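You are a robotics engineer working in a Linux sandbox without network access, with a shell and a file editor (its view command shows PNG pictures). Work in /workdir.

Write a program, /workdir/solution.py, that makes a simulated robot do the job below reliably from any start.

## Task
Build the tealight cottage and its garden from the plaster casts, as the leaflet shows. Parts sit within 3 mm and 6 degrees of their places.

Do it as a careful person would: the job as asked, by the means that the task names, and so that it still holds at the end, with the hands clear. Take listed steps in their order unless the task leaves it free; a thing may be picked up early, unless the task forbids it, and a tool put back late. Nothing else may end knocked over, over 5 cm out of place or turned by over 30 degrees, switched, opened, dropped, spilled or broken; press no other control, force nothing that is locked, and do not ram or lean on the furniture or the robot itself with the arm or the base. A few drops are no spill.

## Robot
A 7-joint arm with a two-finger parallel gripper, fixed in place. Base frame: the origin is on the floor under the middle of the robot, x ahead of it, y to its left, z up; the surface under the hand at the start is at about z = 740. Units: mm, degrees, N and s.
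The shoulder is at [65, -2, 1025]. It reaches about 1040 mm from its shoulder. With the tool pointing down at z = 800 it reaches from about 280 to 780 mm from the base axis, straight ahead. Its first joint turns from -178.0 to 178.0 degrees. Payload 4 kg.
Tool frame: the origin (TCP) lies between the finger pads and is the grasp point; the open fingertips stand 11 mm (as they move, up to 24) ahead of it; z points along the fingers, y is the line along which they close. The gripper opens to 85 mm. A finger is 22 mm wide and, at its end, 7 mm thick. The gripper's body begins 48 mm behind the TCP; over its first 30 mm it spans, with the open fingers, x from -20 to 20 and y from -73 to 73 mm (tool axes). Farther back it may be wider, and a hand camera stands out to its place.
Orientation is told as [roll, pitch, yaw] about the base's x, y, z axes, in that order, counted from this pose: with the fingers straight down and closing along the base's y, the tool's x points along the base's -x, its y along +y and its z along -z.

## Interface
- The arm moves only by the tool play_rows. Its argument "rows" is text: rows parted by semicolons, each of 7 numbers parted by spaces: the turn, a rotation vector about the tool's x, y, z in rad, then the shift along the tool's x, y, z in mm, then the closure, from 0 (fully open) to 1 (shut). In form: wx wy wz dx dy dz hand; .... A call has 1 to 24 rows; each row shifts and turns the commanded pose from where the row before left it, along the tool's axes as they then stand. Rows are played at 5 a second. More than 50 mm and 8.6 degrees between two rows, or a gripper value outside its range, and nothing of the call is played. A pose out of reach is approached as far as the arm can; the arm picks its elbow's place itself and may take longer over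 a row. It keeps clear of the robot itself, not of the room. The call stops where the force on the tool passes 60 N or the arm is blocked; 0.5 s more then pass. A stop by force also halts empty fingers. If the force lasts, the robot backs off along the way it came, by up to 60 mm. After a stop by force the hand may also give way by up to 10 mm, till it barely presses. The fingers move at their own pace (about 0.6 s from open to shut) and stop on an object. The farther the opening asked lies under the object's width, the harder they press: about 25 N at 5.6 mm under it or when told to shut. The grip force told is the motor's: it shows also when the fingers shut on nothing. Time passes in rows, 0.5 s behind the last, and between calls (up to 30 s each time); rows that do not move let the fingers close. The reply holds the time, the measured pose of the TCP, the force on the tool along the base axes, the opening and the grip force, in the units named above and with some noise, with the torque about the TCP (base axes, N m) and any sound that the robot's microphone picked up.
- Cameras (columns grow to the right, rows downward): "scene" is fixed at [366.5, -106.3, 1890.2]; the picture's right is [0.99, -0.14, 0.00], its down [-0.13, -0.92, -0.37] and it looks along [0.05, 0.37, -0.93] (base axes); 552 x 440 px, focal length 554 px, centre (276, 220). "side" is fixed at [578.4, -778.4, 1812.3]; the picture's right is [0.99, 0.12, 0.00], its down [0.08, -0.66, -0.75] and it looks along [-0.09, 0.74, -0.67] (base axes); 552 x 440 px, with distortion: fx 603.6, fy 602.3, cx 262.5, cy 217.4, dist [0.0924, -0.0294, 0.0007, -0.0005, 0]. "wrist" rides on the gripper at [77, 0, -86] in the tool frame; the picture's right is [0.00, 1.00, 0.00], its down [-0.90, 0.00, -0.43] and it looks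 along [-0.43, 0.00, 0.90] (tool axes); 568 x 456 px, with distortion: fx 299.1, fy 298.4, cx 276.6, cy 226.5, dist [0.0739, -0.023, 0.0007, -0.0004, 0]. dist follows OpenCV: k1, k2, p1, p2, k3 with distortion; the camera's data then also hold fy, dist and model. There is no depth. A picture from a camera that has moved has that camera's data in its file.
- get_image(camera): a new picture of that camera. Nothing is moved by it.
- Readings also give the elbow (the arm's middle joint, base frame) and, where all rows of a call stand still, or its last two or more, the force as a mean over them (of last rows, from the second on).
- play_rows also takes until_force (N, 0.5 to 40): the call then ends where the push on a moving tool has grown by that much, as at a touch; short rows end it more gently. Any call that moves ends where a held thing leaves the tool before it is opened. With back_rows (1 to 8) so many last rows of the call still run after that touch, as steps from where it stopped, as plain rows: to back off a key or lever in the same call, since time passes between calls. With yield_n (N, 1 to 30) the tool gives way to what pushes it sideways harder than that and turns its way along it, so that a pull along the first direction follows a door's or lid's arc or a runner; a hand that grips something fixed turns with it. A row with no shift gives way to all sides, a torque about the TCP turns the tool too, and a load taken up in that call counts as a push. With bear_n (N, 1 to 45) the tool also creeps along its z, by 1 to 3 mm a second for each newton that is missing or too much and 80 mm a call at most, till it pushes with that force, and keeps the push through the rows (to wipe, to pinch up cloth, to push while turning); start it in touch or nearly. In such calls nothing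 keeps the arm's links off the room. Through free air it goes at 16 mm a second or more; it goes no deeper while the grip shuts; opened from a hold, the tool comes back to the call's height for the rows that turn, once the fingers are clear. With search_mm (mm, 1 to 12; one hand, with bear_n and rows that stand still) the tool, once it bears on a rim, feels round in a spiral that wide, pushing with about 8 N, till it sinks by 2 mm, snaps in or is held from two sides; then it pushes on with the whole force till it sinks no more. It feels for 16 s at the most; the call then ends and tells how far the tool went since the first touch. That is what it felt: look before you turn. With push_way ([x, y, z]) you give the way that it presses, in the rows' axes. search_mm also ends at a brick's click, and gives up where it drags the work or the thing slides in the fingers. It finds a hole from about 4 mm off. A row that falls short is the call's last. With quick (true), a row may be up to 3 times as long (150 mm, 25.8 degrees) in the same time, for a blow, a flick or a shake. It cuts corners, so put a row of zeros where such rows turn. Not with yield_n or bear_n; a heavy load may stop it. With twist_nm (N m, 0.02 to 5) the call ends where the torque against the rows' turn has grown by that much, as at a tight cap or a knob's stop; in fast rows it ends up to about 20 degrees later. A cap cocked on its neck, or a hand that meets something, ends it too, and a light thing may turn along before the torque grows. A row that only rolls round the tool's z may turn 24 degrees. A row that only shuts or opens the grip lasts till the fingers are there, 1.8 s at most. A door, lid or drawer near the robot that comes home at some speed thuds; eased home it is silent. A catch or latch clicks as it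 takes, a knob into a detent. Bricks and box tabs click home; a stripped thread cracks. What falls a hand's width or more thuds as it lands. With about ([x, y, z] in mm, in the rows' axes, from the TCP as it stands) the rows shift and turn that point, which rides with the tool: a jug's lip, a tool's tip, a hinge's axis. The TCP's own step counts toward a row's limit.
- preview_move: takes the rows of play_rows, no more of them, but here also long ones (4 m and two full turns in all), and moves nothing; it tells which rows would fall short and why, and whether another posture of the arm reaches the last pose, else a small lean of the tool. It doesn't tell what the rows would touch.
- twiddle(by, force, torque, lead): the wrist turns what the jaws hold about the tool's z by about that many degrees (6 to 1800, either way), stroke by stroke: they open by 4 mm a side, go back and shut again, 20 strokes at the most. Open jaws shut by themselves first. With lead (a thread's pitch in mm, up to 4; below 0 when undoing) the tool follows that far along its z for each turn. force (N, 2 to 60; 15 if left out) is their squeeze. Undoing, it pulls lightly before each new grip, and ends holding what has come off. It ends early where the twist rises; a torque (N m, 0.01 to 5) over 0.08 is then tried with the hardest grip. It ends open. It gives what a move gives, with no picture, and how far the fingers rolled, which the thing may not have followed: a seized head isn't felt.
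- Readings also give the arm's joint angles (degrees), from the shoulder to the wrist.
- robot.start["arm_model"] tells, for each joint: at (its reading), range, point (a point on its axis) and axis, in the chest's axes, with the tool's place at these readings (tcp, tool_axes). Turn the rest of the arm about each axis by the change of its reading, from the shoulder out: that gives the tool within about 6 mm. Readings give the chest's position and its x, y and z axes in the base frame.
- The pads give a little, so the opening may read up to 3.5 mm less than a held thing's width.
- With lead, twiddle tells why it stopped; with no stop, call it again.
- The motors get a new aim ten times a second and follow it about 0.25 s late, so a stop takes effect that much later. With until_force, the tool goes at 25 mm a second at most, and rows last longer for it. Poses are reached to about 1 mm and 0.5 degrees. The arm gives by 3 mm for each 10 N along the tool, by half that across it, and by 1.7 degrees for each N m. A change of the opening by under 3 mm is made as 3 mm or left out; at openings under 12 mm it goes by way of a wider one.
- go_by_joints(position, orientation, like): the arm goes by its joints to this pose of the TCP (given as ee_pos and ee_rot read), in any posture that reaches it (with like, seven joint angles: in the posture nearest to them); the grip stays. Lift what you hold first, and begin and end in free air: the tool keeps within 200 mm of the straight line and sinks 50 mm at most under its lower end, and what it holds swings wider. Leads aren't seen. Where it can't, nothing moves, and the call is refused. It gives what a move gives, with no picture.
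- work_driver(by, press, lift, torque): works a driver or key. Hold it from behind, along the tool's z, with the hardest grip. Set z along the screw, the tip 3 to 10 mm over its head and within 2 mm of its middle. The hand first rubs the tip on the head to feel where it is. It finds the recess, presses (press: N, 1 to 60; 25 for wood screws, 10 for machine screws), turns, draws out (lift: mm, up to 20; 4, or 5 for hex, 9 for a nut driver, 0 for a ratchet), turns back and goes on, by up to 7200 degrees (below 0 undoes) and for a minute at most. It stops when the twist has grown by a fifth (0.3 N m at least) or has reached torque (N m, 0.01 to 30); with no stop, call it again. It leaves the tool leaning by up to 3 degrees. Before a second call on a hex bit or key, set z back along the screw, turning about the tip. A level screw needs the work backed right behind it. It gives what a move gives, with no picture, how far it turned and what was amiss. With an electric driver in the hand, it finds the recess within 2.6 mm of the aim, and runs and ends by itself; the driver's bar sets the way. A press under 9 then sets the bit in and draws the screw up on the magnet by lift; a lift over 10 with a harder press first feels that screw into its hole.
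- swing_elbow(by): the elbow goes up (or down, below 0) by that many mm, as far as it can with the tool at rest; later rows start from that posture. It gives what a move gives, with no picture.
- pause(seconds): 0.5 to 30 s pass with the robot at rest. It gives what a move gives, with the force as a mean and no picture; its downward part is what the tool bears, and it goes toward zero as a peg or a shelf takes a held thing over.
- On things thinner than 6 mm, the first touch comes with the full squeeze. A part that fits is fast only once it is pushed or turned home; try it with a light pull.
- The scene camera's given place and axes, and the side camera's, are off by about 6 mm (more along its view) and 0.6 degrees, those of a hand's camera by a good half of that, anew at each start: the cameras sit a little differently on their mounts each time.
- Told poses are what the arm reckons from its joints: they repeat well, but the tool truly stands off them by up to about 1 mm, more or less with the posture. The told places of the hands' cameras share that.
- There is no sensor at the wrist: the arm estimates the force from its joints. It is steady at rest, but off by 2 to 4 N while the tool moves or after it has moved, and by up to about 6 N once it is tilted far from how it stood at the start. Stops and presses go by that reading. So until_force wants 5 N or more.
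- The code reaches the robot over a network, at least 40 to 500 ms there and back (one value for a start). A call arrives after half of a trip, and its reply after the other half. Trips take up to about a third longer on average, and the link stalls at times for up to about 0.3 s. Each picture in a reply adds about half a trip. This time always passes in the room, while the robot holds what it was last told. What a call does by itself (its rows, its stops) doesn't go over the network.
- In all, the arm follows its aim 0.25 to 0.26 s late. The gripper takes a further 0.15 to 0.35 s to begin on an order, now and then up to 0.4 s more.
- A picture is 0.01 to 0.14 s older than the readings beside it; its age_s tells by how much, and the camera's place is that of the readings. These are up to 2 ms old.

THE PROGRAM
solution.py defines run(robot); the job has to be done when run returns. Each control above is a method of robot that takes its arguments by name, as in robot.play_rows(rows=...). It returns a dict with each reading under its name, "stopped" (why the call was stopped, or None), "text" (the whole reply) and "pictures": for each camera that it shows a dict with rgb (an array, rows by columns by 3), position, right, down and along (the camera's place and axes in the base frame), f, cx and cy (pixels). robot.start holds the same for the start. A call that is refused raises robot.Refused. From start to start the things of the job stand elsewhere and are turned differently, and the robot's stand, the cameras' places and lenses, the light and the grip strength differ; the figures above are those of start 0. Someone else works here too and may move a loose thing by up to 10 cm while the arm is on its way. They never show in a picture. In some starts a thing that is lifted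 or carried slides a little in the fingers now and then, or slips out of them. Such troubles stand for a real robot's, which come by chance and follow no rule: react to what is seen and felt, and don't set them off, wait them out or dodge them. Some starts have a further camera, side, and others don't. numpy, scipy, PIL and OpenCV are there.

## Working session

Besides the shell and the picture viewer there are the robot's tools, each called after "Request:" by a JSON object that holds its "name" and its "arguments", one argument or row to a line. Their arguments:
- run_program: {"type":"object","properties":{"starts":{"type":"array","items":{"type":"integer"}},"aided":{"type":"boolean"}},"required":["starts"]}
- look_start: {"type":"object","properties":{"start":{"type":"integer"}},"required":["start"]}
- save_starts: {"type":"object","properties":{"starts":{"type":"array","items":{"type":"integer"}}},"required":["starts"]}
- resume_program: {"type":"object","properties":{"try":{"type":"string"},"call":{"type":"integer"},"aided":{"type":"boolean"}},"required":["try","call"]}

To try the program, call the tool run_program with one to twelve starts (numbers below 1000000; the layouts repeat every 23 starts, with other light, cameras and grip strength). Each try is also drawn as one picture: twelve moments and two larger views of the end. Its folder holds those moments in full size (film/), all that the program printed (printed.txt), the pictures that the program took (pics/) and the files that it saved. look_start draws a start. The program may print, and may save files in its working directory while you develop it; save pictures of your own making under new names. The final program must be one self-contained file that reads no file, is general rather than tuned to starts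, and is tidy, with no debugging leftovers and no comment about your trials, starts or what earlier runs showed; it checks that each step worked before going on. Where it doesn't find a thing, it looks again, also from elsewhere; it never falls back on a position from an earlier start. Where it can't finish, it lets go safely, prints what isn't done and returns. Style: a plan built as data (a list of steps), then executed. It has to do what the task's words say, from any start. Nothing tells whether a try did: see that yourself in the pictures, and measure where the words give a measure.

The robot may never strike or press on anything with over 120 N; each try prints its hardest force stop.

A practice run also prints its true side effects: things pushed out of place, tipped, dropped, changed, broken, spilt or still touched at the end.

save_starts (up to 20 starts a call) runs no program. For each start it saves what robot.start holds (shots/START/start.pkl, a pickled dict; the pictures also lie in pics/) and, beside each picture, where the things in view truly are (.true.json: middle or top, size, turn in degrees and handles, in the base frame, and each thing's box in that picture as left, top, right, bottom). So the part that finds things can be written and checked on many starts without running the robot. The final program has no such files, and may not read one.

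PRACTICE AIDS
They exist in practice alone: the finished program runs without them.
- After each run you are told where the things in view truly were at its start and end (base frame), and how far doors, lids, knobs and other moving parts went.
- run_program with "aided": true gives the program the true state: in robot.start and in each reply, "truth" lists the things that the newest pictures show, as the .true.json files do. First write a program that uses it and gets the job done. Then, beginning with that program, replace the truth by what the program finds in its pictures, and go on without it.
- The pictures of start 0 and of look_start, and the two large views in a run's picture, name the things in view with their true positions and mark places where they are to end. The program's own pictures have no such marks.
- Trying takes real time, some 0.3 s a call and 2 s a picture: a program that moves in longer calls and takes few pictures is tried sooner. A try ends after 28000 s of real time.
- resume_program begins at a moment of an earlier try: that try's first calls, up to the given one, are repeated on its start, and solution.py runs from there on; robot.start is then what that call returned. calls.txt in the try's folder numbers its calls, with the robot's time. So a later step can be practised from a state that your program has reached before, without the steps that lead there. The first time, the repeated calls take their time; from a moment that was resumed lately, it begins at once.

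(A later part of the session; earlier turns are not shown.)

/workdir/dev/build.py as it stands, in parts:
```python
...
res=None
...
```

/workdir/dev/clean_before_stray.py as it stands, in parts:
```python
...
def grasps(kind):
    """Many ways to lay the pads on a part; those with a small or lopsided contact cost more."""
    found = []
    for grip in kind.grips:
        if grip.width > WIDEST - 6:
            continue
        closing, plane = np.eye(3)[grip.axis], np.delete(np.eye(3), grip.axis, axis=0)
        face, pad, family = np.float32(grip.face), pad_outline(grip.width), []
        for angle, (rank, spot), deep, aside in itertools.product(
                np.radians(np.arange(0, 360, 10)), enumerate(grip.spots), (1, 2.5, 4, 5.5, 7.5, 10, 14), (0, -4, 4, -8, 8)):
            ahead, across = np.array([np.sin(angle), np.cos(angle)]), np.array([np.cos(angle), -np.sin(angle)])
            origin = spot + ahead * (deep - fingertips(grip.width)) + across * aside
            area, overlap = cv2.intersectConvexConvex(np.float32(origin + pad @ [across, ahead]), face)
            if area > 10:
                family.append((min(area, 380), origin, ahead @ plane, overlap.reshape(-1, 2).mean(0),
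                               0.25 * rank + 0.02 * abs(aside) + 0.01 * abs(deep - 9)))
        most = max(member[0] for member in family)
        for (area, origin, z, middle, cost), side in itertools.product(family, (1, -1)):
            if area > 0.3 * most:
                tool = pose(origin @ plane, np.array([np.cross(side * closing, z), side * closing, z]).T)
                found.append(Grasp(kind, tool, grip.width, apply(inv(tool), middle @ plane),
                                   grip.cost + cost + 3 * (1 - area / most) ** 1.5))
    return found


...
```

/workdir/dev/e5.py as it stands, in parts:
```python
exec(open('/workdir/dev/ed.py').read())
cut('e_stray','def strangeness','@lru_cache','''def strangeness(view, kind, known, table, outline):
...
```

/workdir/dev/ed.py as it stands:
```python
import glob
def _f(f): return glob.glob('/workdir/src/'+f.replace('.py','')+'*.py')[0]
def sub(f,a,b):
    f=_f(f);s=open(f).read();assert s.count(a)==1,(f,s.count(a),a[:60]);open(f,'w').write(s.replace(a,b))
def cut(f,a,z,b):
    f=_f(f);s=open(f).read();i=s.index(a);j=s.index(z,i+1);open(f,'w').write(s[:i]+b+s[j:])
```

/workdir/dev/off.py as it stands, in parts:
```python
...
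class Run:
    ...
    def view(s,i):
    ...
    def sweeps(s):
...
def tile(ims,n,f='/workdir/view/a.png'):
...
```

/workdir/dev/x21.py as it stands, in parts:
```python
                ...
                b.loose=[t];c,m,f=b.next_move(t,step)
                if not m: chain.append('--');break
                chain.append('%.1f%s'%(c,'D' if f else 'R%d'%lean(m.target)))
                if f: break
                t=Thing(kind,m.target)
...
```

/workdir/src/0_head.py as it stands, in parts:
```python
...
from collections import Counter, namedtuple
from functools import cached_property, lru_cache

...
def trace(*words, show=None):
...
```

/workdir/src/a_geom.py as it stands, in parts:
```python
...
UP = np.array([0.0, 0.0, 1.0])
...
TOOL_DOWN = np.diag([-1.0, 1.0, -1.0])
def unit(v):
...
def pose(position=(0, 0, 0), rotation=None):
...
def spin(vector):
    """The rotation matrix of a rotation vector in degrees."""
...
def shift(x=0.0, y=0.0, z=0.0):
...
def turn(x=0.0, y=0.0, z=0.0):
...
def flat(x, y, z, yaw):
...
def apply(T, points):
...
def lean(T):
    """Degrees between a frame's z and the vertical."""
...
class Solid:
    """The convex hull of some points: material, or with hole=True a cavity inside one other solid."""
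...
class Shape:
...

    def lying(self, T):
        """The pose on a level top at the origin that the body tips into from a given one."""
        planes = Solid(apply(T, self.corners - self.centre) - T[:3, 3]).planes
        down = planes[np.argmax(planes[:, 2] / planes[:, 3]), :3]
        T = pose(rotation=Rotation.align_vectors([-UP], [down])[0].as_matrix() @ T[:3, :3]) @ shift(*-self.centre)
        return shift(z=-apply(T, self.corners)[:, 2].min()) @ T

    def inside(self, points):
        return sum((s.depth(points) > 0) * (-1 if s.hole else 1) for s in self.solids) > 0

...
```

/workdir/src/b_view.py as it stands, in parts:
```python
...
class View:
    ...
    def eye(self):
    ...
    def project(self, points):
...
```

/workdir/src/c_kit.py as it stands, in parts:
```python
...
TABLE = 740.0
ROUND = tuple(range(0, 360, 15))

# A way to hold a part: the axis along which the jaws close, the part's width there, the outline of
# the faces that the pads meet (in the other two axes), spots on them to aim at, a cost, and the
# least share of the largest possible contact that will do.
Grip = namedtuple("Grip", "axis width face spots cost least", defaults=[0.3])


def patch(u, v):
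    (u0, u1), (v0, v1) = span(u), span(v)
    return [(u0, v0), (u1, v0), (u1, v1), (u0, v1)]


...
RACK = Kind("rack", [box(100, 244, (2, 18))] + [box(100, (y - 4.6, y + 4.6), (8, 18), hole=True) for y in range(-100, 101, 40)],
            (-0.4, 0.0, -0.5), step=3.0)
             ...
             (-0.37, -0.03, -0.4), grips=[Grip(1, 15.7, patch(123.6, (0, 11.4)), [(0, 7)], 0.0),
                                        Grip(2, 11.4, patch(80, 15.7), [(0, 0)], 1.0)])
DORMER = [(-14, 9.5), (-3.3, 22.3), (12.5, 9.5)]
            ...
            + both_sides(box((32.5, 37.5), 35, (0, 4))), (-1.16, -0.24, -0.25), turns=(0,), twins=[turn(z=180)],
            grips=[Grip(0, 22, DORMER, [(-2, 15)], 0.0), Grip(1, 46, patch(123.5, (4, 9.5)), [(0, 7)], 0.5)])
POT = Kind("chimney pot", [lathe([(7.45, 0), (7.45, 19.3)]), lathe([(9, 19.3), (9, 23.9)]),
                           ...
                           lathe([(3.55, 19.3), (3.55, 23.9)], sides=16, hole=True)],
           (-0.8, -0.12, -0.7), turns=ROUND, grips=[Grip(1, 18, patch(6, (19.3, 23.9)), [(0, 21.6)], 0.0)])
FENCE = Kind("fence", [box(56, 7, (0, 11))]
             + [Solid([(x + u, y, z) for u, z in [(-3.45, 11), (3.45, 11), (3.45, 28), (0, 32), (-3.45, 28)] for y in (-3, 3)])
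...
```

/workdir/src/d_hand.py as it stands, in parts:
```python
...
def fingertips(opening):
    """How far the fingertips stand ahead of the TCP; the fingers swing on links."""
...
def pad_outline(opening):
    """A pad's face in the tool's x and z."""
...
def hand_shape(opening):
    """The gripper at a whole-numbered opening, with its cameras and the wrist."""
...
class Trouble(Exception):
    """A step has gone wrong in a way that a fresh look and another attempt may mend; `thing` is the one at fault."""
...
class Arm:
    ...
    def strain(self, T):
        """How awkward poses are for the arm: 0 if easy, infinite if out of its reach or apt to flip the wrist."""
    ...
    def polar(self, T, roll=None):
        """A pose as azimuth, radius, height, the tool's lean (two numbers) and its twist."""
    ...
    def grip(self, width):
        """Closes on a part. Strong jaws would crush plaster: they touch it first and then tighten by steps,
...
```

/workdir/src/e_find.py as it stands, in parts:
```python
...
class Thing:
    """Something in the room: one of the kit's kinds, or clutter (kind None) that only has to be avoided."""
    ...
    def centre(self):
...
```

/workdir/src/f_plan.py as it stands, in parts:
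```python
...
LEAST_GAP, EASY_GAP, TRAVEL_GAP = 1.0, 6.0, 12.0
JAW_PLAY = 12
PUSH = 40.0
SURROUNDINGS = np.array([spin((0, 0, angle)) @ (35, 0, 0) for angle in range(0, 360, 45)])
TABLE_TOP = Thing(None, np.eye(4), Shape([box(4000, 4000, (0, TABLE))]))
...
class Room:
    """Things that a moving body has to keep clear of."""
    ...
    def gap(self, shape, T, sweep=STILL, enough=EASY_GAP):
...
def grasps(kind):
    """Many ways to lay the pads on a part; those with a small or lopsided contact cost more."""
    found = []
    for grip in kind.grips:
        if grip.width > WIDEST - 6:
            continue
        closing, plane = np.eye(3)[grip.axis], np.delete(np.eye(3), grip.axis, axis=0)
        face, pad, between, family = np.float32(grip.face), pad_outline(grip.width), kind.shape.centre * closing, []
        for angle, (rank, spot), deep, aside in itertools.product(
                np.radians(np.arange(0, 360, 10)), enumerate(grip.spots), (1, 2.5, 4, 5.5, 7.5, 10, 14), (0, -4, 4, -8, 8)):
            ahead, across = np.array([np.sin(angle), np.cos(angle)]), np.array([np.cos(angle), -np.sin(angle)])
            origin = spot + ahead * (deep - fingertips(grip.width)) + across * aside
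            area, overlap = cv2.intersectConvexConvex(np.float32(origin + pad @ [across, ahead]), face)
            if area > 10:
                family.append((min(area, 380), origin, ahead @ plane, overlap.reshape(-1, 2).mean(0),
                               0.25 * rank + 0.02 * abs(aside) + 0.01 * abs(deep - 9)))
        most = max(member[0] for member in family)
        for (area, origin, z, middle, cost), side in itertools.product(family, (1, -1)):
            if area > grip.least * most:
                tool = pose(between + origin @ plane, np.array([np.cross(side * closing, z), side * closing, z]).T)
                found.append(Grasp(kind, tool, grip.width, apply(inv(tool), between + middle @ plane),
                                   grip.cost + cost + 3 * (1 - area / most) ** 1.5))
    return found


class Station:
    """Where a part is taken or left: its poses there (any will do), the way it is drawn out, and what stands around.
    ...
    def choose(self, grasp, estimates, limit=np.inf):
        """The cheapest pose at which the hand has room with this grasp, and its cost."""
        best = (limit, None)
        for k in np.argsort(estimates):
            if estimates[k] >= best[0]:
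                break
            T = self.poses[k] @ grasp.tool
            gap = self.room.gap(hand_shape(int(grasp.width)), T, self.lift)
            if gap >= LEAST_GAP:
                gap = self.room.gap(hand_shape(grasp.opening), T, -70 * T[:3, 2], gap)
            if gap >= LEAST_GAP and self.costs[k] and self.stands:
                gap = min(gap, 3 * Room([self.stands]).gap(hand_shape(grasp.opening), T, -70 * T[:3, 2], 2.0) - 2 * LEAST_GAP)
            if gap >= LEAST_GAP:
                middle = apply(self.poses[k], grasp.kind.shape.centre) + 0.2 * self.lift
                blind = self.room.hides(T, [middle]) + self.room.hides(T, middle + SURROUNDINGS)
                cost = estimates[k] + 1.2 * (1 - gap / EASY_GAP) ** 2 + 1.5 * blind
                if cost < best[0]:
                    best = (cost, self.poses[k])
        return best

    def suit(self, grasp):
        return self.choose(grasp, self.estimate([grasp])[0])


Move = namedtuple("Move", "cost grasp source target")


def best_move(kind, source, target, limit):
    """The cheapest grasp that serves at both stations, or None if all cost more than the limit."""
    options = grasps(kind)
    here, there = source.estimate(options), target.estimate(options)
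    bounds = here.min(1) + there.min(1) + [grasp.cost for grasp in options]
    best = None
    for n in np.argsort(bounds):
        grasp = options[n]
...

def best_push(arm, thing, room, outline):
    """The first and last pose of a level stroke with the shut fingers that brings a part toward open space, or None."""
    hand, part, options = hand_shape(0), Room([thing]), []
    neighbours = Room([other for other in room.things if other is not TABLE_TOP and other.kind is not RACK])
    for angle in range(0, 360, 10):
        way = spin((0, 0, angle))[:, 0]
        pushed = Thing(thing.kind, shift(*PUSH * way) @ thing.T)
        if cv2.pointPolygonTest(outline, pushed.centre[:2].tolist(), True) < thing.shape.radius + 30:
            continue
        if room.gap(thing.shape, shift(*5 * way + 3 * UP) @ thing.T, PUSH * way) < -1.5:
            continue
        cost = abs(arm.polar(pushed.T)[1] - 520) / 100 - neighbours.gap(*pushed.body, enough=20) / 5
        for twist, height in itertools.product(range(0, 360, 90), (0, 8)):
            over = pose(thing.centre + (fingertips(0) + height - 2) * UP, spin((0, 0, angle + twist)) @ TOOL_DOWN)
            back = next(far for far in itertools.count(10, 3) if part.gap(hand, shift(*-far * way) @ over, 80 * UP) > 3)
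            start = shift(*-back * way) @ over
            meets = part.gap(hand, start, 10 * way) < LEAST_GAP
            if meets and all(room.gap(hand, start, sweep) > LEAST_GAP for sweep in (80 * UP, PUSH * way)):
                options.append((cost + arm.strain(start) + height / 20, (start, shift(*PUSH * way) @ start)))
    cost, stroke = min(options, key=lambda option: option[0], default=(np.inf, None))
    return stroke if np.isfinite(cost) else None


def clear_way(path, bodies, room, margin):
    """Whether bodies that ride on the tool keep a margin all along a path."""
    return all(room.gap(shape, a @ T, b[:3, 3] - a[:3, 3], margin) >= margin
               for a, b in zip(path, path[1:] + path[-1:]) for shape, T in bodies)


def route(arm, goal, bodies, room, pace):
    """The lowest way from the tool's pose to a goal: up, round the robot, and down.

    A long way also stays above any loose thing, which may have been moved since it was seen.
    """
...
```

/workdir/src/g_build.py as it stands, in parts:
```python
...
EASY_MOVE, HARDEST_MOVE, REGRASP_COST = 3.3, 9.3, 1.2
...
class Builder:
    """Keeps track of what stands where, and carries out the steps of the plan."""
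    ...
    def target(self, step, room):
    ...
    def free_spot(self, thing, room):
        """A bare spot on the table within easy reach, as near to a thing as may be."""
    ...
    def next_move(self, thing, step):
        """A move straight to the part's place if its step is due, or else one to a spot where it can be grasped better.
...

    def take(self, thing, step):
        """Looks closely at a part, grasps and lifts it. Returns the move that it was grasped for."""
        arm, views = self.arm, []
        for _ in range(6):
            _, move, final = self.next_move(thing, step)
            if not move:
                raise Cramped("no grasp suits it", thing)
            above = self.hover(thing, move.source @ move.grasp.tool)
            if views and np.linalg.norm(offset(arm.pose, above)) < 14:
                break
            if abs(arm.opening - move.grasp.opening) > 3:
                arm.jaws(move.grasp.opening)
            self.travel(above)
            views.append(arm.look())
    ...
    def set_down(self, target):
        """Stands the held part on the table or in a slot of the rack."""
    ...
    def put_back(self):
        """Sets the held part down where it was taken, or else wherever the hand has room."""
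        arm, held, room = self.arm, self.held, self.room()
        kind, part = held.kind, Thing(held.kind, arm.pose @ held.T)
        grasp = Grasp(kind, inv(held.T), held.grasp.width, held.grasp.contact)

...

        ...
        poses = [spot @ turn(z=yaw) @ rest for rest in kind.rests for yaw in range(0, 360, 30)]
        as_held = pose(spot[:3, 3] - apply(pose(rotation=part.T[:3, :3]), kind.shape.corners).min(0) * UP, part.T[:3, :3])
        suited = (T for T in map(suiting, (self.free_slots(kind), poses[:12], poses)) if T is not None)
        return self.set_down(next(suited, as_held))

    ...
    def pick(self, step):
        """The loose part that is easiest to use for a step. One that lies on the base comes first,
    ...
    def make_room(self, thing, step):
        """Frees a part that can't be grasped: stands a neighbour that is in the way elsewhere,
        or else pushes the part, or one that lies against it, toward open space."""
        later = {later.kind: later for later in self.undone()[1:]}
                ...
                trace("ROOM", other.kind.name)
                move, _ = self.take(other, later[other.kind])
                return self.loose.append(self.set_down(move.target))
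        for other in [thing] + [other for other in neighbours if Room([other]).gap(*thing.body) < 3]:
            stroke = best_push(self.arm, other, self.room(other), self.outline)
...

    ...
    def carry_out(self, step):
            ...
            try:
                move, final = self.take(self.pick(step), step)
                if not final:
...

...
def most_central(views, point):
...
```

```bash
cd /workdir && cp -r src dev/src_037 && python3 - <<'E'
exec(open('dev/ed.py').read())
cut('a_geom','    def lying(self, T):','    def inside(self','''    def grounded(self, T):
        """The body turned as in a pose, standing on a level top at the origin."""
        T = pose(rotation=T[:3, :3]) @ shift(*-self.centre)
        return shift(z=-apply(T, self.corners)[:, 2].min()) @ T

    def lying(self, T):
        """The pose on a level top at the origin that the body tips into from a given one."""
        planes = Solid(apply(T, self.corners - self.centre) - T[:3, 3]).planes
        down = planes[np.argmax(planes[:, 2] / planes[:, 3]), :3]
        return self.grounded(pose(rotation=Rotation.align_vectors([-UP], [down])[0].as_matrix()) @ T)

''')
cut('c_kit','# A way to hold a part','def patch(','''# A way to hold a part: the axis along which the jaws close, the part's width there, the outline of
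# the faces that the pads meet (in the other two axes), spots on them to aim at, a cost, the least
# share of the largest possible contact that will do, and how far the faces lie off the part's middle.
Grip = namedtuple("Grip", "axis width face spots cost least off", defaults=[0.3, 0.0])


''')
sub('c_kit','Grip(2, 11.4, patch(80, 15.7), [(0, 0)], 1.0)','Grip(2, 11.4, patch(80, 15.7), [(0, 0), (0, -3), (0, 3)], 1.0)')
sub('c_kit','''Grip(1, 46, patch(123.5, (4, 9.5)), [(0, 7)], 0.5)])''','''Grip(1, 46, patch(123.5, (4, 9.5)), [(0, 7)], 0.5),
                   Grip(2, 5.5, patch(123.5, 46), [(x, y) for x in (-51, 51) for y in (-19, 19)], 1.5, off=-6.75)])''')
sub('c_kit','''(-0.8, -0.12, -0.7), turns=ROUND, grips=[Grip(1, 18, patch(6, (19.3, 23.9)), [(0, 21.6)], 0.0)])''','''(-0.8, -0.12, -0.7), turns=ROUND,
           grips=[Grip(1, 18, patch(6, (19.3, 23.9)), [(0, 21.6)], 0.0), Grip(1, 14.9, patch(6, (0, 19.3)), [(0, 5)], 2.0)])''')
sub('f_plan','''        face, pad, between, family = np.float32(grip.face), pad_outline(grip.width), kind.shape.centre * closing, []
''','''        face, pad, family = np.float32(grip.face), pad_outline(grip.width), []
        between = (kind.shape.centre + grip.off) * closing
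''')
sub('f_plan','PUSH = 40.0','PUSHES = (40.0, 80.0)')
cut('f_plan','def best_push(','def clear_way(','''def best_push(arm, thing, room, outline):
    """The first and last pose of a level stroke with the shut fingers that brings a part toward open space, or None.

    Far out, the tool leans so that the fingers get behind the part and can draw it near.
    """
    hand, part, options = hand_shape(0), Room([thing]), []
    neighbours = Room([other for other in room.things if other is not TABLE_TOP and other.kind is not RACK])
    outward = (thing.centre - arm.shoulder) * (1, 1, 0)
    sine = np.clip((np.linalg.norm(outward) + 55 - arm.upper - arm.fore) / arm.wrist, 0, 0.8)
    leaning = turn(*np.degrees(np.arcsin(sine)) * np.cross(unit(outward), UP))
    for angle, length in itertools.product(range(0, 360, 10), PUSHES):
        way = spin((0, 0, angle))[:, 0]
        pushed = Thing(thing.kind, shift(*length * way) @ thing.T)
        if cv2.pointPolygonTest(outline, pushed.centre[:2].tolist(), True) < thing.shape.radius + 30:
            continue
        if room.gap(thing.shape, shift(*5 * way + 3 * UP) @ thing.T, length * way) < -1.5:
            continue
        radius = arm.polar(pushed.T)[1]
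        cost = abs(radius - 520) / 100 + max(radius - 740, 0) / 15 + length / 80 - neighbours.gap(*pushed.body, enough=20) / 5
        for twist, height in itertools.product(range(0, 360, 90), (0, 8)):
            tip = thing.centre + (height - 2 + 8 * sine) * UP
            over = shift(*tip) @ leaning @ turn(z=angle + twist) @ pose(rotation=TOOL_DOWN) @ shift(z=-fingertips(0))
            retreat = -80 * over[:3, 2]
            back = next(far for far in itertools.count(10, 3) if part.gap(hand, shift(*-far * way) @ over, retreat) > 3)
            start, end = shift(*-back * way) @ over, shift(*(length - back) * way) @ over
            meets = part.gap(hand, start, 10 * way) < LEAST_GAP
            if meets and all(room.gap(hand, start, sweep) > LEAST_GAP for sweep in (retreat, length * way)):
                options.append((cost + arm.strain([start, end]).max() + height / 20 + back / 30, (start, end)))
    cost, stroke = min(options, key=lambda option: option[0], default=(np.inf, None))
    return stroke if np.isfinite(cost) else None


''')
sub('g_build','''        return best

    # Taking and setting
''','''        return best

    def tumble(self, thing):
        """A move that turns a fallen part as far toward upright as the hand can, for it to topple from there."""
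        kind, room = thing.kind, self.room(thing)
        source, spot = self.source(thing, room), self.free_spot(thing, room)
        for angle, height in itertools.product(range(20, int(lean(thing.T)) - 30, 12), (0, 8)):
            poses = [spot @ flat(0, 0, height, yaw) @ kind.shape.grounded(turn(*angle * axis))
                     for yaw in range(0, 360, 45) for axis in np.vstack([np.eye(3)[:2], -np.eye(3)[:2]])]
            move = best_move(kind, source, Station(self.arm, room, poses, 40 * UP, 45), HARDEST_MOVE)
            if move:
                return move.cost, move, False
        return np.inf, None, False

    # Taking and setting
''')
sub('g_build','''    def take(self, thing, step):
        """Looks closely at a part, grasps and lifts it. Returns the move that it was grasped for."""''','''    def take(self, thing, choose):
        """Looks closely at a part, grasps and lifts it. Returns the move that was chosen for it, and whether it is final."""''')
sub('g_build','_, move, final = self.next_move(thing, step)\n','_, move, final = choose(thing)\n')
sub('g_build','''move, final = self.take(self.pick(step), step)''','''move, final = self.take(self.pick(step), partial(self.next_move, step=step))''')
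sub('g_build','''                move, _ = self.take(other, later[other.kind])
                return self.loose.append(self.set_down(move.target))
''','''                return self.set_down(self.take(other, partial(self.next_move, step=later[other.kind]))[0].target)
        if self.tumble(thing)[1]:
            trace("TUMBLE")
            return self.set_down(self.take(thing, self.tumble)[0].target)
''')
sub('g_build','''        """Frees a part that can't be grasped: stands a neighbour that is in the way elsewhere,
        or else pushes the part, or one that lies against it, toward open space."""''','''        """Helps a part that no grasp suits: stands a neighbour that is in the way elsewhere, turns the
        part over, or else pushes it, or one that lies against it, toward open space."""''')
sub('g_build','''        as_held = pose(spot[:3, 3] - apply(pose(rotation=part.T[:3, :3]), kind.shape.corners).min(0) * UP, part.T[:3, :3])
''','')
sub('g_build','next(suited, as_held)','next(suited, spot @ kind.shape.grounded(part.T))')
sub('0_head','cached_property, lru_cache','cached_property, lru_cache, partial')
s=open('dev/x21.py').read()
s=s.replace("if not m: chain.append('--');break","""if not m:
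                    t0=time.time();c,m,f=b.tumble(t)
                    chain.append('T%d h%d w%d L%d/%d %.1f (%.0fs)'%(lean(m.target),apply(m.target,kind.shape.corners)[:,2].min()-TABLE+.1,m.grasp.width,180-lean(m.source@m.grasp.tool),180-lean(m.target@m.grasp.tool),c,time.time()-t0) if m else '--');break""")
open('dev/x21.py','w').write(s)
E
export OMP_NUM_THREADS=1 OPENBLAS_NUM_THREADS=1; (time python3 dev/x21.py tealight 'left gable' 'left chimney pot') > /tmp/a.txt 2>&1 & python3 dev/x21.py ridge 'back slab' 'left fence' > /tmp/b.txt 2>&1; wait; cat /tmp/a.txt /tmp/b.txt
```

```text
tealight
   [ 0.    0.   -0.74] 253 T19 h0 w38 L57/60 6.4 (0s) | T32 h0 w38 L50/58 4.6 (0s) | T32 h0 w38 L58/58 6.1 (0s)
   [0. 0. 1.] 47 1.9D | 1.9D | 1.9D
left gable
   [1. 0. 0.] 262 7.2D | 10.1R90>7.4R0>0.3D | 10.0R90>7.3R0>0.3D
   [ 0.    0.69 -0.72] 23 T56 h0 w18 L26/54 3.5 (0s) | T68 h0 w18 L16/52 2.3 (1s) | T56 h0 w18 L26/54 3.2 (0s)
   [0. 0. 1.] 15 0.3D | 0.3D | 0.3D
left chimney pot
   [0.   0.   0.08] 243 3.6D | 5.4R0>0.3D | 6.8R0>0.3D
   [ 0.  0. -1.] 35 T68 h0 w14 L59/52 6.6 (1s) | T68 h0 w14 L59/52 6.6 (1s) | T68 h0 w14 L59/52 6.6 (1s)
   [0. 0. 1.] 22 0.3D | 0.3D | 0.3D

real	0m22.067s
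user	0m21.351s
sys	0m0.320s
ridge
   [0. 1. 0.] 114 T44 h8 w11 L0/46 3.9 (1s) | T44 h8 w11 L0/46 3.9 (3s) | T44 h0 w11 L50/57 5.6 (2s)
   [ 0.  0. -1.] 92 T104 h0 w15 L19/56 5.0 (1s) | T104 h0 w15 L19/55 4.8 (1s) | T68 h0 w15 L50/61 6.0 (1s)
   [0. 0. 1.] 90 1.8D | 1.8D | 1.8D
   [1. 0. 0.] 4 3.9D | 7.7D | 6.3R89>4.5D
back slab
   [0. 0. 1.] 108 4.3R0>2.4D | 2.4D | 2.4D
   [ 0.   -0.61 -0.79] 79 T32 h0 w5 L53/58 5.5 (0s) | T32 h0 w5 L53/58 5.5 (0s) | T44 h0 w5 L58/53 6.2 (1s)
   [ 0.   0.6 -0.8] 65 -- | T32 h0 w5 L55/60 6.1 (0s) | T32 h0 w5 L52/58 5.6 (0s)
   [ 0.27  0.   -0.96] 48 T80 h0 w46 L24/59 5.0 (2s) | T80 h0 w46 L24/59 4.5 (2s) | T56 h0 w46 L54/54 5.0 (1s)
left fence
   [ 0.    1.   -0.02] 252 8.9R0>1.8D | 10.4R0>1.8D | 10.4R91>9.0R0>1.8D
   [0. 0. 1.] 21 1.8D | 1.8D | 1.8D
   [ 0.  0. -1.] 16 T80 h0 w6 L39/60 4.7 (1s) | T68 h0 w56 L50/61 5.9 (1s) | T80 h0 w56 L39/60 7.6 (1s)
   [ 1.    0.   -0.03] 11 4.1R91>4.4D | 4.5D | 6.7R0>1.8D
```

```bash
cd /workdir && cat >> dev/t_debug.py <<'E'
if 'FLIP' in OPT:
    _carry=Builder.carry_out;_F=set()
    FL={'tealight':([105],'x'),'left gable':([108],'x'),'ridge':([61],'x'),'back slab':([102],'y'),'left chimney pot':([86,180],'x')}
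    def _flipping(self,step):
        if step.name in FL and step.name not in _F:
            _F.add(step.name);thing=self.pick(step);kind=thing.kind;angles,ax=FL[step.name];ax=np.eye(3)['xy'.index(ax)]
            for angle in angles:
                def choose(thing):
                    room=self.room(thing);source,spot=self.source(thing,room),self.free_spot(thing,room)
                    for height in (0,8,16,30):
                        poses=[spot@flat(0,0,height,yaw)@kind.shape.grounded(turn(*angle*a)) for yaw in range(0,360,30) for a in (ax,-ax)]
                        move=best_move(kind,source,Station(self.arm,room,poses,40*UP,45),12)
                        if move: return move.cost,move,False
                    return np.inf,None,False
                if not choose(thing)[1]: trace('NOFLIP',step.name);return _carry(self,step)
                thing=self.set_down(self.take(thing,choose)[0].target);self.loose.append(thing)
            trace('DROPPED flip',step.name)
            raise Trouble('flipped',thing)
        return _carry(self,step)
    Builder.carry_out=_flipping
E
grep -n "get_image" runs/037_start57/calls.txt | awk '$2>600 && $2<900' | head -70 | tr '\n' ';' | cut -c1-1500; python3 dev/build.py debug from=038_start57:ridge:survey stop="ridge"
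```

```text
297:297 600.1 s get_image;299:299 602.6 s get_image;304:304 613.3 s get_image;309:309 623.9 s get_image;313:313 631.0 s get_image;319:319 638.9 s get_image;322:322 649.5 s get_image;324:324 653.6 s get_image;329:329 663.4 s get_image;332:332 672.0 s get_image;335:335 678.0 s get_image;341:341 686.0 s get_image;345:345 700.1 s get_image;347:347 704.1 s get_image;349:349 707.5 s get_image;351:351 710.9 s get_image;353:353 714.2 s get_image;355:355 717.5 s get_image;361:361 728.9 s get_image;364:364 740.5 s get_image;367:367 749.5 s get_image;370:370 755.9 s get_image;372:372 762.5 s get_image;380:380 777.6 s get_image;382:382 780.9 s get_image;384:384 784.2 s get_image;386:386 787.5 s get_image;388:388 790.7 s get_image;391:391 796.3 s get_image;393:393 799.6 s get_image;395:395 802.9 s get_image;397:397 806.2 s get_image;399:399 809.5 s get_image;401:401 812.8 s get_image;404:404 821.5 s get_image;407:407 828.6 s get_image;410:410 836.6 s get_image;418:418 880.3 s get_image;420:420 883.6 s get_image;422:422 887.0 s get_image;425:425 892.6 s get_image;427:427 895.9 s get_image;429:429 899.1 s get_image;
038_start57 call 475
```

Request:
{"name": "resume_program", "arguments": {
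  "try": "037_start57",
  "call": 410
}}

```text
start 57: the program ran to its end; ended at 1078 s after 98 calls; force stops 0; side effects: none; picture: runs/041_start57/film.png
truly, at the start (base frame, mm): garden base middle [427.0, 324.0, 748.0], turned 149.0 degrees; battery tealight middle [747.0, 104.0, 757.0], turned 111.0 degrees; corner post middle [400.0, 597.0, 776.0], turned -130.0 degrees; corner post middle [501.0, 456.0, 776.0], turned 0.0 degrees; corner post middle [259.0, 648.0, 776.0], turned -175.0 degrees; corner post middle [518.0, 551.0, 776.0], turned 61.0 degrees; picket fence middle [204.0, 432.0, 764.0], turned -49.0 degrees; picket fence middle [235.0, 458.0, 764.0], turned -49.0 degrees; side wall middle [265.0, 484.0, 776.0], turned -49.0 degrees; side wall middle [295.0, 510.0, 776.0], turned -49.0 degrees; door wall middle [326.0, 536.0, 776.0], turned -49.0 degrees; window wall middle [356.0, 562.0, 776.0], turned -49.0 degrees; cottage gable middle [106.0, 695.0, 770.0], turned -173.0 degrees; roof slab middle [517.0, 111.0, 754.0], turned -69.0 degrees; chimney pot middle [637.0, -6.0, 752.0], turned 110.0 degrees; potted fir middle [676.0, 330.0, 769.0], turned -35.0 degrees
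truly, at the end (base frame, mm): garden base middle [427.0, 324.0, 748.0], turned 149.0 degrees; battery tealight middle [415.0, 305.0, 767.0], turned 111.0 degrees; corner post middle [390.0, 357.0, 783.0], turned -121.0 degrees; corner post middle [358.0, 301.0, 783.0], turned -31.0 degrees; corner post middle [473.0, 308.0, 783.0], turned 149.0 degrees; corner post middle [440.0, 252.0, 783.0], turned 59.0 degrees; picket fence middle [204.0, 432.0, 764.0], turned -49.0 degrees; picket fence middle [235.0, 458.0, 764.0], turned -49.0 degrees; side wall middle [374.0, 329.0, 784.0], turned -121.0 degrees; side wall middle [457.0, 280.0, 784.0], turned -121.0 degrees; door wall middle [432.0, 332.0, 784.0], turned 150.0 degrees; window wall middle [399.0, 277.0, 784.0], turned -31.0 degrees; cottage gable middle [457.0, 280.0, 842.0], turned 150.0 degrees; roof slab middle [517.0, 111.0, 754.0], turned -69.0 degrees; chimney pot middle [637.0, -6.0, 752.0], turned 110.0 degrees; potted fir middle [676.0, 330.0, 769.0], turned -35.0 degrees
ridge: no grasp suits it.
built 12 N 23.3 presses 1
```

```bash
cd /workdir && cat runs/041_start57/trace.txt | cut -c1-220; grep -n "get_image" runs/037_start48/calls.txt | awk '$2>600 && $2<1000' | head -90 | tr '\n' ';' | sed 's/ s get_image//g' | cut -c1-1500; python3 dev/build.py debug from=038_start48:ridge:survey stop="ridge"
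```

```text
elbow 9 5
elbow 16 5
base 0.95 [-0.    0.09  0.29  0.    0.01 -0.04]
slot 0 fence 0.23 [-84. -94. -70. -85.] [ 21.8  -0.9   0.1 -11.8   0.   -0. ] -0.14
slot 1 fence 0.3 [-79. -91. -48. -92.] [ 21.4  -0.7   0.1 -11.9   0.   -0.1] -0.13
slot 2 fence 0.24 [-63. -71. -63. -89.] [21.3 -1.5  0.1 -9.1  0.  -0.2] -0.32
slot 3 fence 0.25 [-57. -73. -66. -58.] [21.7 -0.6  0.   0.   0.  -0.2] -0.08
slot 4 fence 0.79 [91. 92.  2.  8.] [-0.3 -0.4  0.   0.   0.  -0. ] 0.73
slot 5 fence 0.78 [107. 107.  18. -13.] [-0.2 -0.4  0.   0.   0.   0. ] 0.69
slot 0 fence 0.23 [-84. -94. -70. -85.] [ 21.8  -0.9   0.1 -11.8   0.   -0. ] -0.14
slot 1 fence 0.3 [-79. -91. -48. -92.] [ 21.4  -0.7   0.1 -11.9   0.   -0.1] -0.13
slot 2 fence 0.24 [-63. -71. -63. -89.] [21.3 -1.5  0.1 -9.1  0.  -0.2] -0.32
slot 3 fence 0.25 [-57. -73. -66. -58.] [21.7 -0.6  0.   0.   0.  -0.2] -0.08
slot 4 fence 0.79 [91. 92.  2.  8.] [-0.3 -0.4  0.   0.   0.  -0. ] 0.73
slot 5 fence 0.78 [107. 107.  18. -13.] [-0.2 -0.4  0.   0.   0.   0. ] 0.69
stock 2 [('fence', 235.0, 458.0, 0), ('fence', 205.0, 431.0, 0), ('chimney pot', 638.0, -6.0, 0), ('chimney pot', 676.0, 196.0, 0), ('slab', 616.0, 164.0, 0), ('slab', 518.0, 112.0, 0), ('ridge', 864.0, 240.0, 0), ('fir'
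STEP ridge @503
PUSH [889. 242. 768.] [810. 229. 768.]
TROUBLE no grasp suits it T0 @510
base 0.95 [-0.34 -0.4   0.2   0.    0.02 -0.02]
elbow 19 4
slot 0 fence 0.18 [-87. -98. -87. -92.] [ 21.7  -1.5   0.1 -10.3   0.   -0.1] -0.21
slot 1 fence 0.31 [-76. -82. -49. -93.] [21.6 -1.1  0.1 -9.5  0.  -0.1] -0.0
slot 2 fence 0.24 [-61. -76. -60. -88.] [21.5 -1.3  0.1 -9.1  0.  -0.2] -0.34
slot 3 fence 0.29 [-60. -71. -72. -56.] [22.6  1.4  0.1  9.7  0.   0.1] -0.23
slot 4 fence 0.79 [92. 92.  2. 21.] [-0.2 -0.3  0.   0.   0.   0. ] 0.74
slot 5 fence 0.81 [117. 120.  20. -14.] [-0.2 -0.3  0.   0.   0.  -0. ] 0.68
slot 0 fence 0.18 [-87. -98. -87. -92.] [ 21.7  -1.5   0.1 -10.3   0.   -0.1] -0.21
slot 1 fence 0.31 [-76. -82. -49. -93.] [21.6 -1.1  0.1 -9.5  0.  -0.1] -0.0
slot 2 fence 0.24 [-61. -76. -60. -88.] [21.5 -1.3  0.1 -9.1  0.  -0.2] -0.34
slot 3 fence 0.29 [-60. -71. -72. -56.] [22.6  1.4  0.1  9.7  0.   0.1] -0.23
slot 4 fence 0.79 [92. 92.  2. 21.] [-0.2 -0.3  0.   0.   0.   0. ] 0.74
slot 5 fence 0.81 [117. 120.  20. -14.] [-0.2 -0.3  0.   0.   0.  -0. ] 0.68
stock 4 [('fence', 235.0, 458.0, 0), ('fence', 205.0, 432.0, 0), ('chimney pot', 639.0, -8.0, 0), ('ridge', 813.0, 206.0, 0), ('slab', 519.0, 110.0, 0), ('slab', 615.0, 164.0, 0), ('chimney pot', 677.0, 196.0, 0), ('fir'
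[0/25] pin ridge 0.85 [69.] [-0.2  0.5  0.  -0.  -0.  -0.2]
grasp True 3.8 15.7 lean 20 20 tips 0 0
[1/26] between 0.86 [ 0.02 -0.07  0.03  0.   -0.01  0.08] [-0.77 -0.1   0.66 -1.23 -0.58 -0.34]
opening 16.0 18.1 [ 0.3 -1.2 -2.4]
[2/27] hold 0.81 [1.02 0.79 0.75] [0. 0. 0.] [-0.01  0.1  -0.02 -0.01 -0.01  0.29]
elbow 17 4
[3/28] hold 0.88 [1.08 0.88 0.76] [0. 0. 0.] [-0.09  0.   -0.02 -0.01  0.02  0.33]
base 0.97 [ 0.38  0.66 -0.54  0.01 -0.    0.06]
[4/28] guide left gable 0 [-0.19 -0.37  0.  ]
[5/28] guide right gable 0 [0. 0. 0.]
miss [-0.55  0.1  14.59] [ 0.21  0.08 -0.1 ] stray 0.58
[6/29] hold 0.86 [1.05 0.92 0.75] [0. 0. 0.] [ 0.   -0.   -0.05 -0.    0.01  0.33]
base 0.96 [-0.2   0.19 -0.18  0.    0.   -0.02]
[7/29] guide left gable 0 [-0.21 -0.34  0.  ]
[8/29] guide right gable 0 [0. 0. 0.]
miss [ 0.1  -0.03  0.27] [ 0.27 -1.07 -0.06] stray 0.22
pressed - [ 1.4 -0.2  1.8] [ 0.11 -0.17  1.52] depth 22.3
base 0.94 [ 0.08 -0.05 -0.11 -0.01 -0.    0.  ]
[9/30] verify ridge 0.84 [-0.15 -0.09  0.7   0.02  0.57  0.3 ] [61.]
cpu 95
323:323 600.8;325:325 603.6;330:330 614.4;334:334 622.4;337:337 627.9;343:343 635.0;346:346 643.6;348:348 647.5;350:350 650.7;352:352 653.8;354:354 657.1;356:356 660.2;362:362 670.6;364:364 676.3;367:367 681.7;373:373 688.7;376:376 700.4;378:378 704.1;380:380 707.3;385:385 715.9;389:389 728.8;393:393 736.9;409:409 754.7;418:418 772.1;420:420 775.1;422:422 778.3;424:424 781.3;426:426 784.4;428:428 787.4;431:431 792.1;433:433 795.1;435:435 798.1;437:437 801.1;439:439 804.1;441:441 807.1;443:443 810.0;445:445 813.0;448:448 822.7;450:450 827.8;454:454 836.8;460:460 861.4;463:463 869.6;466:466 877.1;470:470 886.7;478:478 901.6;480:480 904.6;482:482 907.6;484:484 910.6;486:486 913.6;489:489 917.8;491:491 920.8;493:493 923.8;495:495 926.8;497:497 929.9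;499:499 932.9;501:501 935.7;503:503 938.9;505:505 942.1;507:507 945.1;509:509 948.3;511:511 951.5;513:513 954.6;515:515 962.0;517:517 967.0;520:520 974.6;522:522 984.7;524:524 990.4;526:526 994.7;528:528 999.4;
038_start48 call 371
```

Request:
{"name": "resume_program", "arguments": {
  "try": "037_start48",
  "call": 470
}}

```text
start 48: the program ran to its end; ended at 1438 s after 261 calls; force stops 0; side effects: none; picture: runs/042_start48/film.png
truly, at the start (base frame, mm): garden base middle [481.0, -57.0, 748.0], turned -93.0 degrees; battery tealight middle [708.0, -441.0, 757.0], turned -3.0 degrees; corner post middle [619.0, 311.0, 776.0], turned -164.0 degrees; corner post middle [375.0, 259.0, 776.0], turned 58.0 degrees; corner post middle [372.0, 451.0, 776.0], turned -170.0 degrees; corner post middle [647.0, -3.0, 776.0], turned 59.0 degrees; picket fence middle [394.0, 159.0, 764.0], turned -95.0 degrees; picket fence middle [434.0, 155.0, 764.0], turned -95.0 degrees; side wall middle [474.0, 151.0, 776.0], turned -95.0 degrees; side wall middle [514.0, 148.0, 776.0], turned -95.0 degrees; door wall middle [554.0, 144.0, 776.0], turned -95.0 degrees; window wall middle [594.0, 140.0, 776.0], turned -95.0 degrees; cottage gable middle [485.0, 308.0, 770.0], turned 167.0 degrees; roof slab middle [399.0, -376.0, 754.0], turned -129.0 degrees; chimney pot middle [607.0, -170.0, 752.0], turned 168.0 degrees; potted fir middle [729.0, -293.0, 769.0], turned -111.0 degrees
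truly, at the end (base frame, mm): garden base middle [481.0, -57.0, 748.0], turned -93.0 degrees; battery tealight middle [503.0, -57.0, 767.0], turned 130.0 degrees; corner post middle [538.0, -12.0, 783.0], turned 176.0 degrees; corner post middle [474.0, -8.0, 783.0], turned -93.0 degrees; corner post middle [469.0, -104.0, 783.0], turned -4.0 degrees; corner post middle [533.0, -107.0, 783.0], turned 87.0 degrees; picket fence middle [394.0, 159.0, 764.0], turned -95.0 degrees; picket fence middle [434.0, 155.0, 764.0], turned -95.0 degrees; side wall middle [501.0, -105.0, 784.0], turned -3.0 degrees; side wall middle [506.0, -10.0, 784.0], turned -3.0 degrees; door wall middle [472.0, -56.0, 784.0], turned -93.0 degrees; window wall middle [536.0, -60.0, 784.0], turned -93.0 degrees; cottage gable middle [507.0, -10.0, 842.0], turned 87.0 degrees; roof slab middle [399.0, -376.0, 754.0], turned -129.0 degrees; chimney pot middle [607.0, -170.0, 752.0], turned 168.0 degrees; potted fir middle [729.0, -293.0, 769.0], turned -111.0 degrees
ridge: the ridge is not where it was.
ridge: no grasp suits it.
ridge: the ridge is not where it was.
built 12 N 29.0 presses 1
```

```bash
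cd /workdir && grep -v "^slot\|^elbow\|^fallen" runs/042_start48/trace.txt | cut -c1-420
```

```text
base 0.97 [ 0.61  0.9   0.4  -0.01 -0.03  0.03]
stock 4 [('fence', 434.0, 155.0, 0), ('fence', 395.0, 159.0, 0), ('chimney pot', 608.0, -170.0, 0), ('chimney pot', 508.0, -484.0, 0), ('fir', 700.0, -126.0, 0), ('slab', 578.0, -328.0, 0), ('slab', 398.0, -376.0, 0), ('fir', 730.0, -292.0, 0), ('ridge', 616.0, -506.0, 0)]
STEP ridge @405
[0/14] pin ridge 0.52 [9.] [ 1.  -0.4  0.   0.  -0.   0.2]
[1/14] pin ridge 0.52 [10.] [ 1.  -0.4 -0.   0.   0.   0.2]
[2/15] pin ridge 0.43 [19.] [ 1.  -0.4  0.   0.  -0.   0.1]
[3/15] pin ridge 0.43 [16.] [ 1.  -0.4 -0.   0.  -0.   0.1]
[4/16] pin ridge 0.52 [42.] [1.1 0.3 0.1 0.  0.  0.2]
[5/16] pin ridge 0.53 [42.] [1.2 0.3 0.1 0.  0.  0.2]
[6/17] pin ridge 0.48 [32.] [ 1.1  0.2  0.2 -0.   0.   0.2]
[7/17] pin ridge 0.48 [35.] [ 1.2  0.2  0.2 -0.   0.   0.2]
TROUBLE the ridge is not where it was T0 @419
base 0.92 [ 0.17 -0.22  0.08  0.01 -0.01 -0.04]
[8/37] verify ridge 0.35 [-0.36 -0.06  0.12  0.27 -0.75  0.29] [-53.]
[9/41] found ridge 0.88 [ 615.  -504.6  747.9] [-0.  1.  0.]
stock 5 [('fence', 434.0, 155.0, 0), ('fence', 395.0, 159.0, 0), ('chimney pot', 608.0, -170.0, 0), ('slab', 400.0, -376.0, 0), ('fir', 700.0, -126.0, 0), ('slab', 578.0, -328.0, 0), ('chimney pot', 506.0, -484.0, 0), ('fir', 730.0, -294.0, 0), ('ridge', 615.0, -505.0, 90)]
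TUMBLE
[10/42] pin ridge 0.8 [30.] [-1.9  0.1 -0.4  0.  -0.2  0. ]
grasp False 9.2 11.4 lean 52 58 tips 83 44
[11/43] between 0.61 [ 0.6  -0.09  0.12  0.    0.08  0.02] [ 0.15 -0.2   0.35  0.06 -0.16  0.02]
opening 11.9 16.0 [0.6 4.  1.8]
[12/44] hold SLID 0.5 [0.31 0.56 0.4 ] [ 0. -2.  0.] [-0.    0.02 -0.09  0.   -0.09 -0.03]
[13/45] hold 0.68 [0.96 0.74 0.73] [0. 0. 0.] [-0.    0.05 -0.12 -0.01 -0.13 -0.04]
down [-0.2   0.42 -0.27] [-0.9  2.7  3.2]
TROUBLE no grasp suits it T1 @502
base 0.93 [ 0.03 -0.2  -0.06 -0.   -0.   -0.02]
stock 5 [('fence', 434.0, 155.0, 0), ('fence', 395.0, 159.0, 0), ('chimney pot', 507.0, -483.0, 0), ('slab', 399.0, -377.0, 0), ('chimney pot', 607.0, -171.0, 0), ('fir', 699.0, -127.0, 0), ('slab', 577.0, -329.0, 0), ('ridge', 431.0, 361.0, 0), ('fir', 729.0, -293.0, 0)]
[14/67] pin ridge 0.21 [-43.] [-0.6 -0.2  0.  -0.   0.   6.7]
[15/67] pin ridge 0.21 [-43.] [-0.7 -0.9  0.   0.   0.   3.3]
[16/68] pin ridge 0.22 [-100.] [-0.2 -0.3  0.   0.  -0.  -0.4]
[17/68] pin ridge 0.22 [-97.] [-1.4 -0.7  0.  -0.   0.  -0.3]
[18/69] pin ridge 0.22 [-146.] [-0.2 -0.1 -0.   0.   0.  -0.4]
[19/69] pin ridge 0.22 [-148.] [-0.4 -0.2 -0.  -0.   0.  -0.8]
[20/70] pin ridge 0.22 [-198.] [-0.2 -0.2  0.   0.  -0.  -0.3]
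[21/70] pin ridge 0.22 [-200.] [-1.1 -0.3  0.   0.  -0.  -0.2]
TROUBLE the ridge is not where it was T2 @568
base 0.95 [-0.26  0.43  0.18 -0.   -0.01 -0.  ]
stock 4 [('fence', 434.0, 155.0, 0), ('fence', 395.0, 159.0, 0), ('chimney pot', 607.0, -170.0, 0), ('chimney pot', 507.0, -484.0, 0), ('slab', 579.0, -328.0, 0), ('slab', 399.0, -376.0, 0), ('fir', 699.0, -126.0, 0), ('ridge', 373.0, 370.0, 0), ('fir', 729.0, -292.0, 0)]
[22/85] pin ridge 0.88 [77.] [-2.1 -0.   0.  -0.   0.   0.5]
grasp True 1.7 15.7 lean 0 0 tips 0 0
[23/86] between 0.78 [-0.09  0.06  0.04 -0.   -0.    0.16] [ 0.06  0.27 -0.15  0.05  0.04 -0.16]
opening 16.0 20.3 [-1.3  2.8 -1.4]
[24/87] hold 0.85 [1.08 0.9  0.77] [0. 0. 0.] [ 0.09  0.17 -0.01 -0.02 -0.03  0.13]
[25/88] hold 0.69 [0.9  0.87 0.64] [0. 0. 0.] [ 0.26  0.22 -0.01 -0.03  0.02  0.23]
base 0.97 [-0.14 -0.86 -0.51 -0.03 -0.02  0.06]
[26/88] guide left gable 0 [-0.28  0.55 -0.  ]
[27/88] guide right gable 0 [ 0.12  0.2  -0.  ]
miss [ 1.25  1.42 14.43] [ 0.02 -0.19 -0.34] stray 1.94
[28/89] hold SLID 0.79 [0.85 0.88 0.57] [0.  1.2 0. ] [ 0.06  0.12  0.05 -0.01  0.01  0.22]
base 0.97 [-0.24 -0.14  0.23 -0.05 -0.03 -0.  ]
[29/89] guide left gable 0 [-0.26  0.51 -0.  ]
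[30/89] guide right gable 0 [ 0.15  0.21 -0.  ]
miss [-0.3  -0.19 -0.4 ] [-0.35 -0.63  0.04] stray 0.34
[31/90] hold 0.81 [1.02 0.88 0.75] [0. 0. 0.] [ 0.01  0.1   0.05 -0.01  0.05  0.2 ]
base 0.97 [-0.2   0.18 -0.19 -0.02 -0.04  0.03]
[32/90] guide left gable 0 [-0.36  0.51  0.  ]
[33/90] guide right gable 0 [ 0.23  0.18 -0.  ]
miss [ 0.09 -0.06 -0.63] [-0.22 -0.23  0.06] stray 0.14
pressed - [-0.1  1.3  1.4] [0.35 0.55 0.47] depth 22.3
base 0.97 [ 0.42 -0.15  0.16 -0.04  0.   -0.03]
[34/91] verify ridge 0.83 [ 0.38  0.6   0.64  0.   -0.16 -0.16] [61.]
cpu 53
```

```bash
cd /workdir && python3 - <<'E'
exec(open('/workdir/dev/off.py').read())
R=Run('042_start48')
sw=R.sweeps();print(sw)
P=np.array([400,365,745.])
ims=[]
for g in sw[2:4]:
    vs=[R.view(i) for i in g]
    v=most_central(vs,P);im=np.ascontiguousarray(v.rgb[...,::-1])
    for p in ((431,361,745),(373,370,745)): cv2.circle(im,tuple(v.project(np.array(p,float)).astype(int).ravel().tolist()),4,(0,0,255))
    ims.append(im)
for i in (45,67): ims.append(np.ascontiguousarray(R.view(i).rgb[...,::-1]))
tile(ims,2)
E
```

```text
[[0, 1, 2, 3, 4, 5, 6, 7, 8, 9, 10], [18, 19, 20, 21, 22, 23, 24, 25, 26, 27, 28, 29, 30, 31], [46, 47, 48, 49, 50, 51, 52, 53, 54, 55, 56, 57, 58, 59, 60, 61, 62, 63], [71, 72, 73, 74, 75, 76, 77, 78, 79, 80, 81]]
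```

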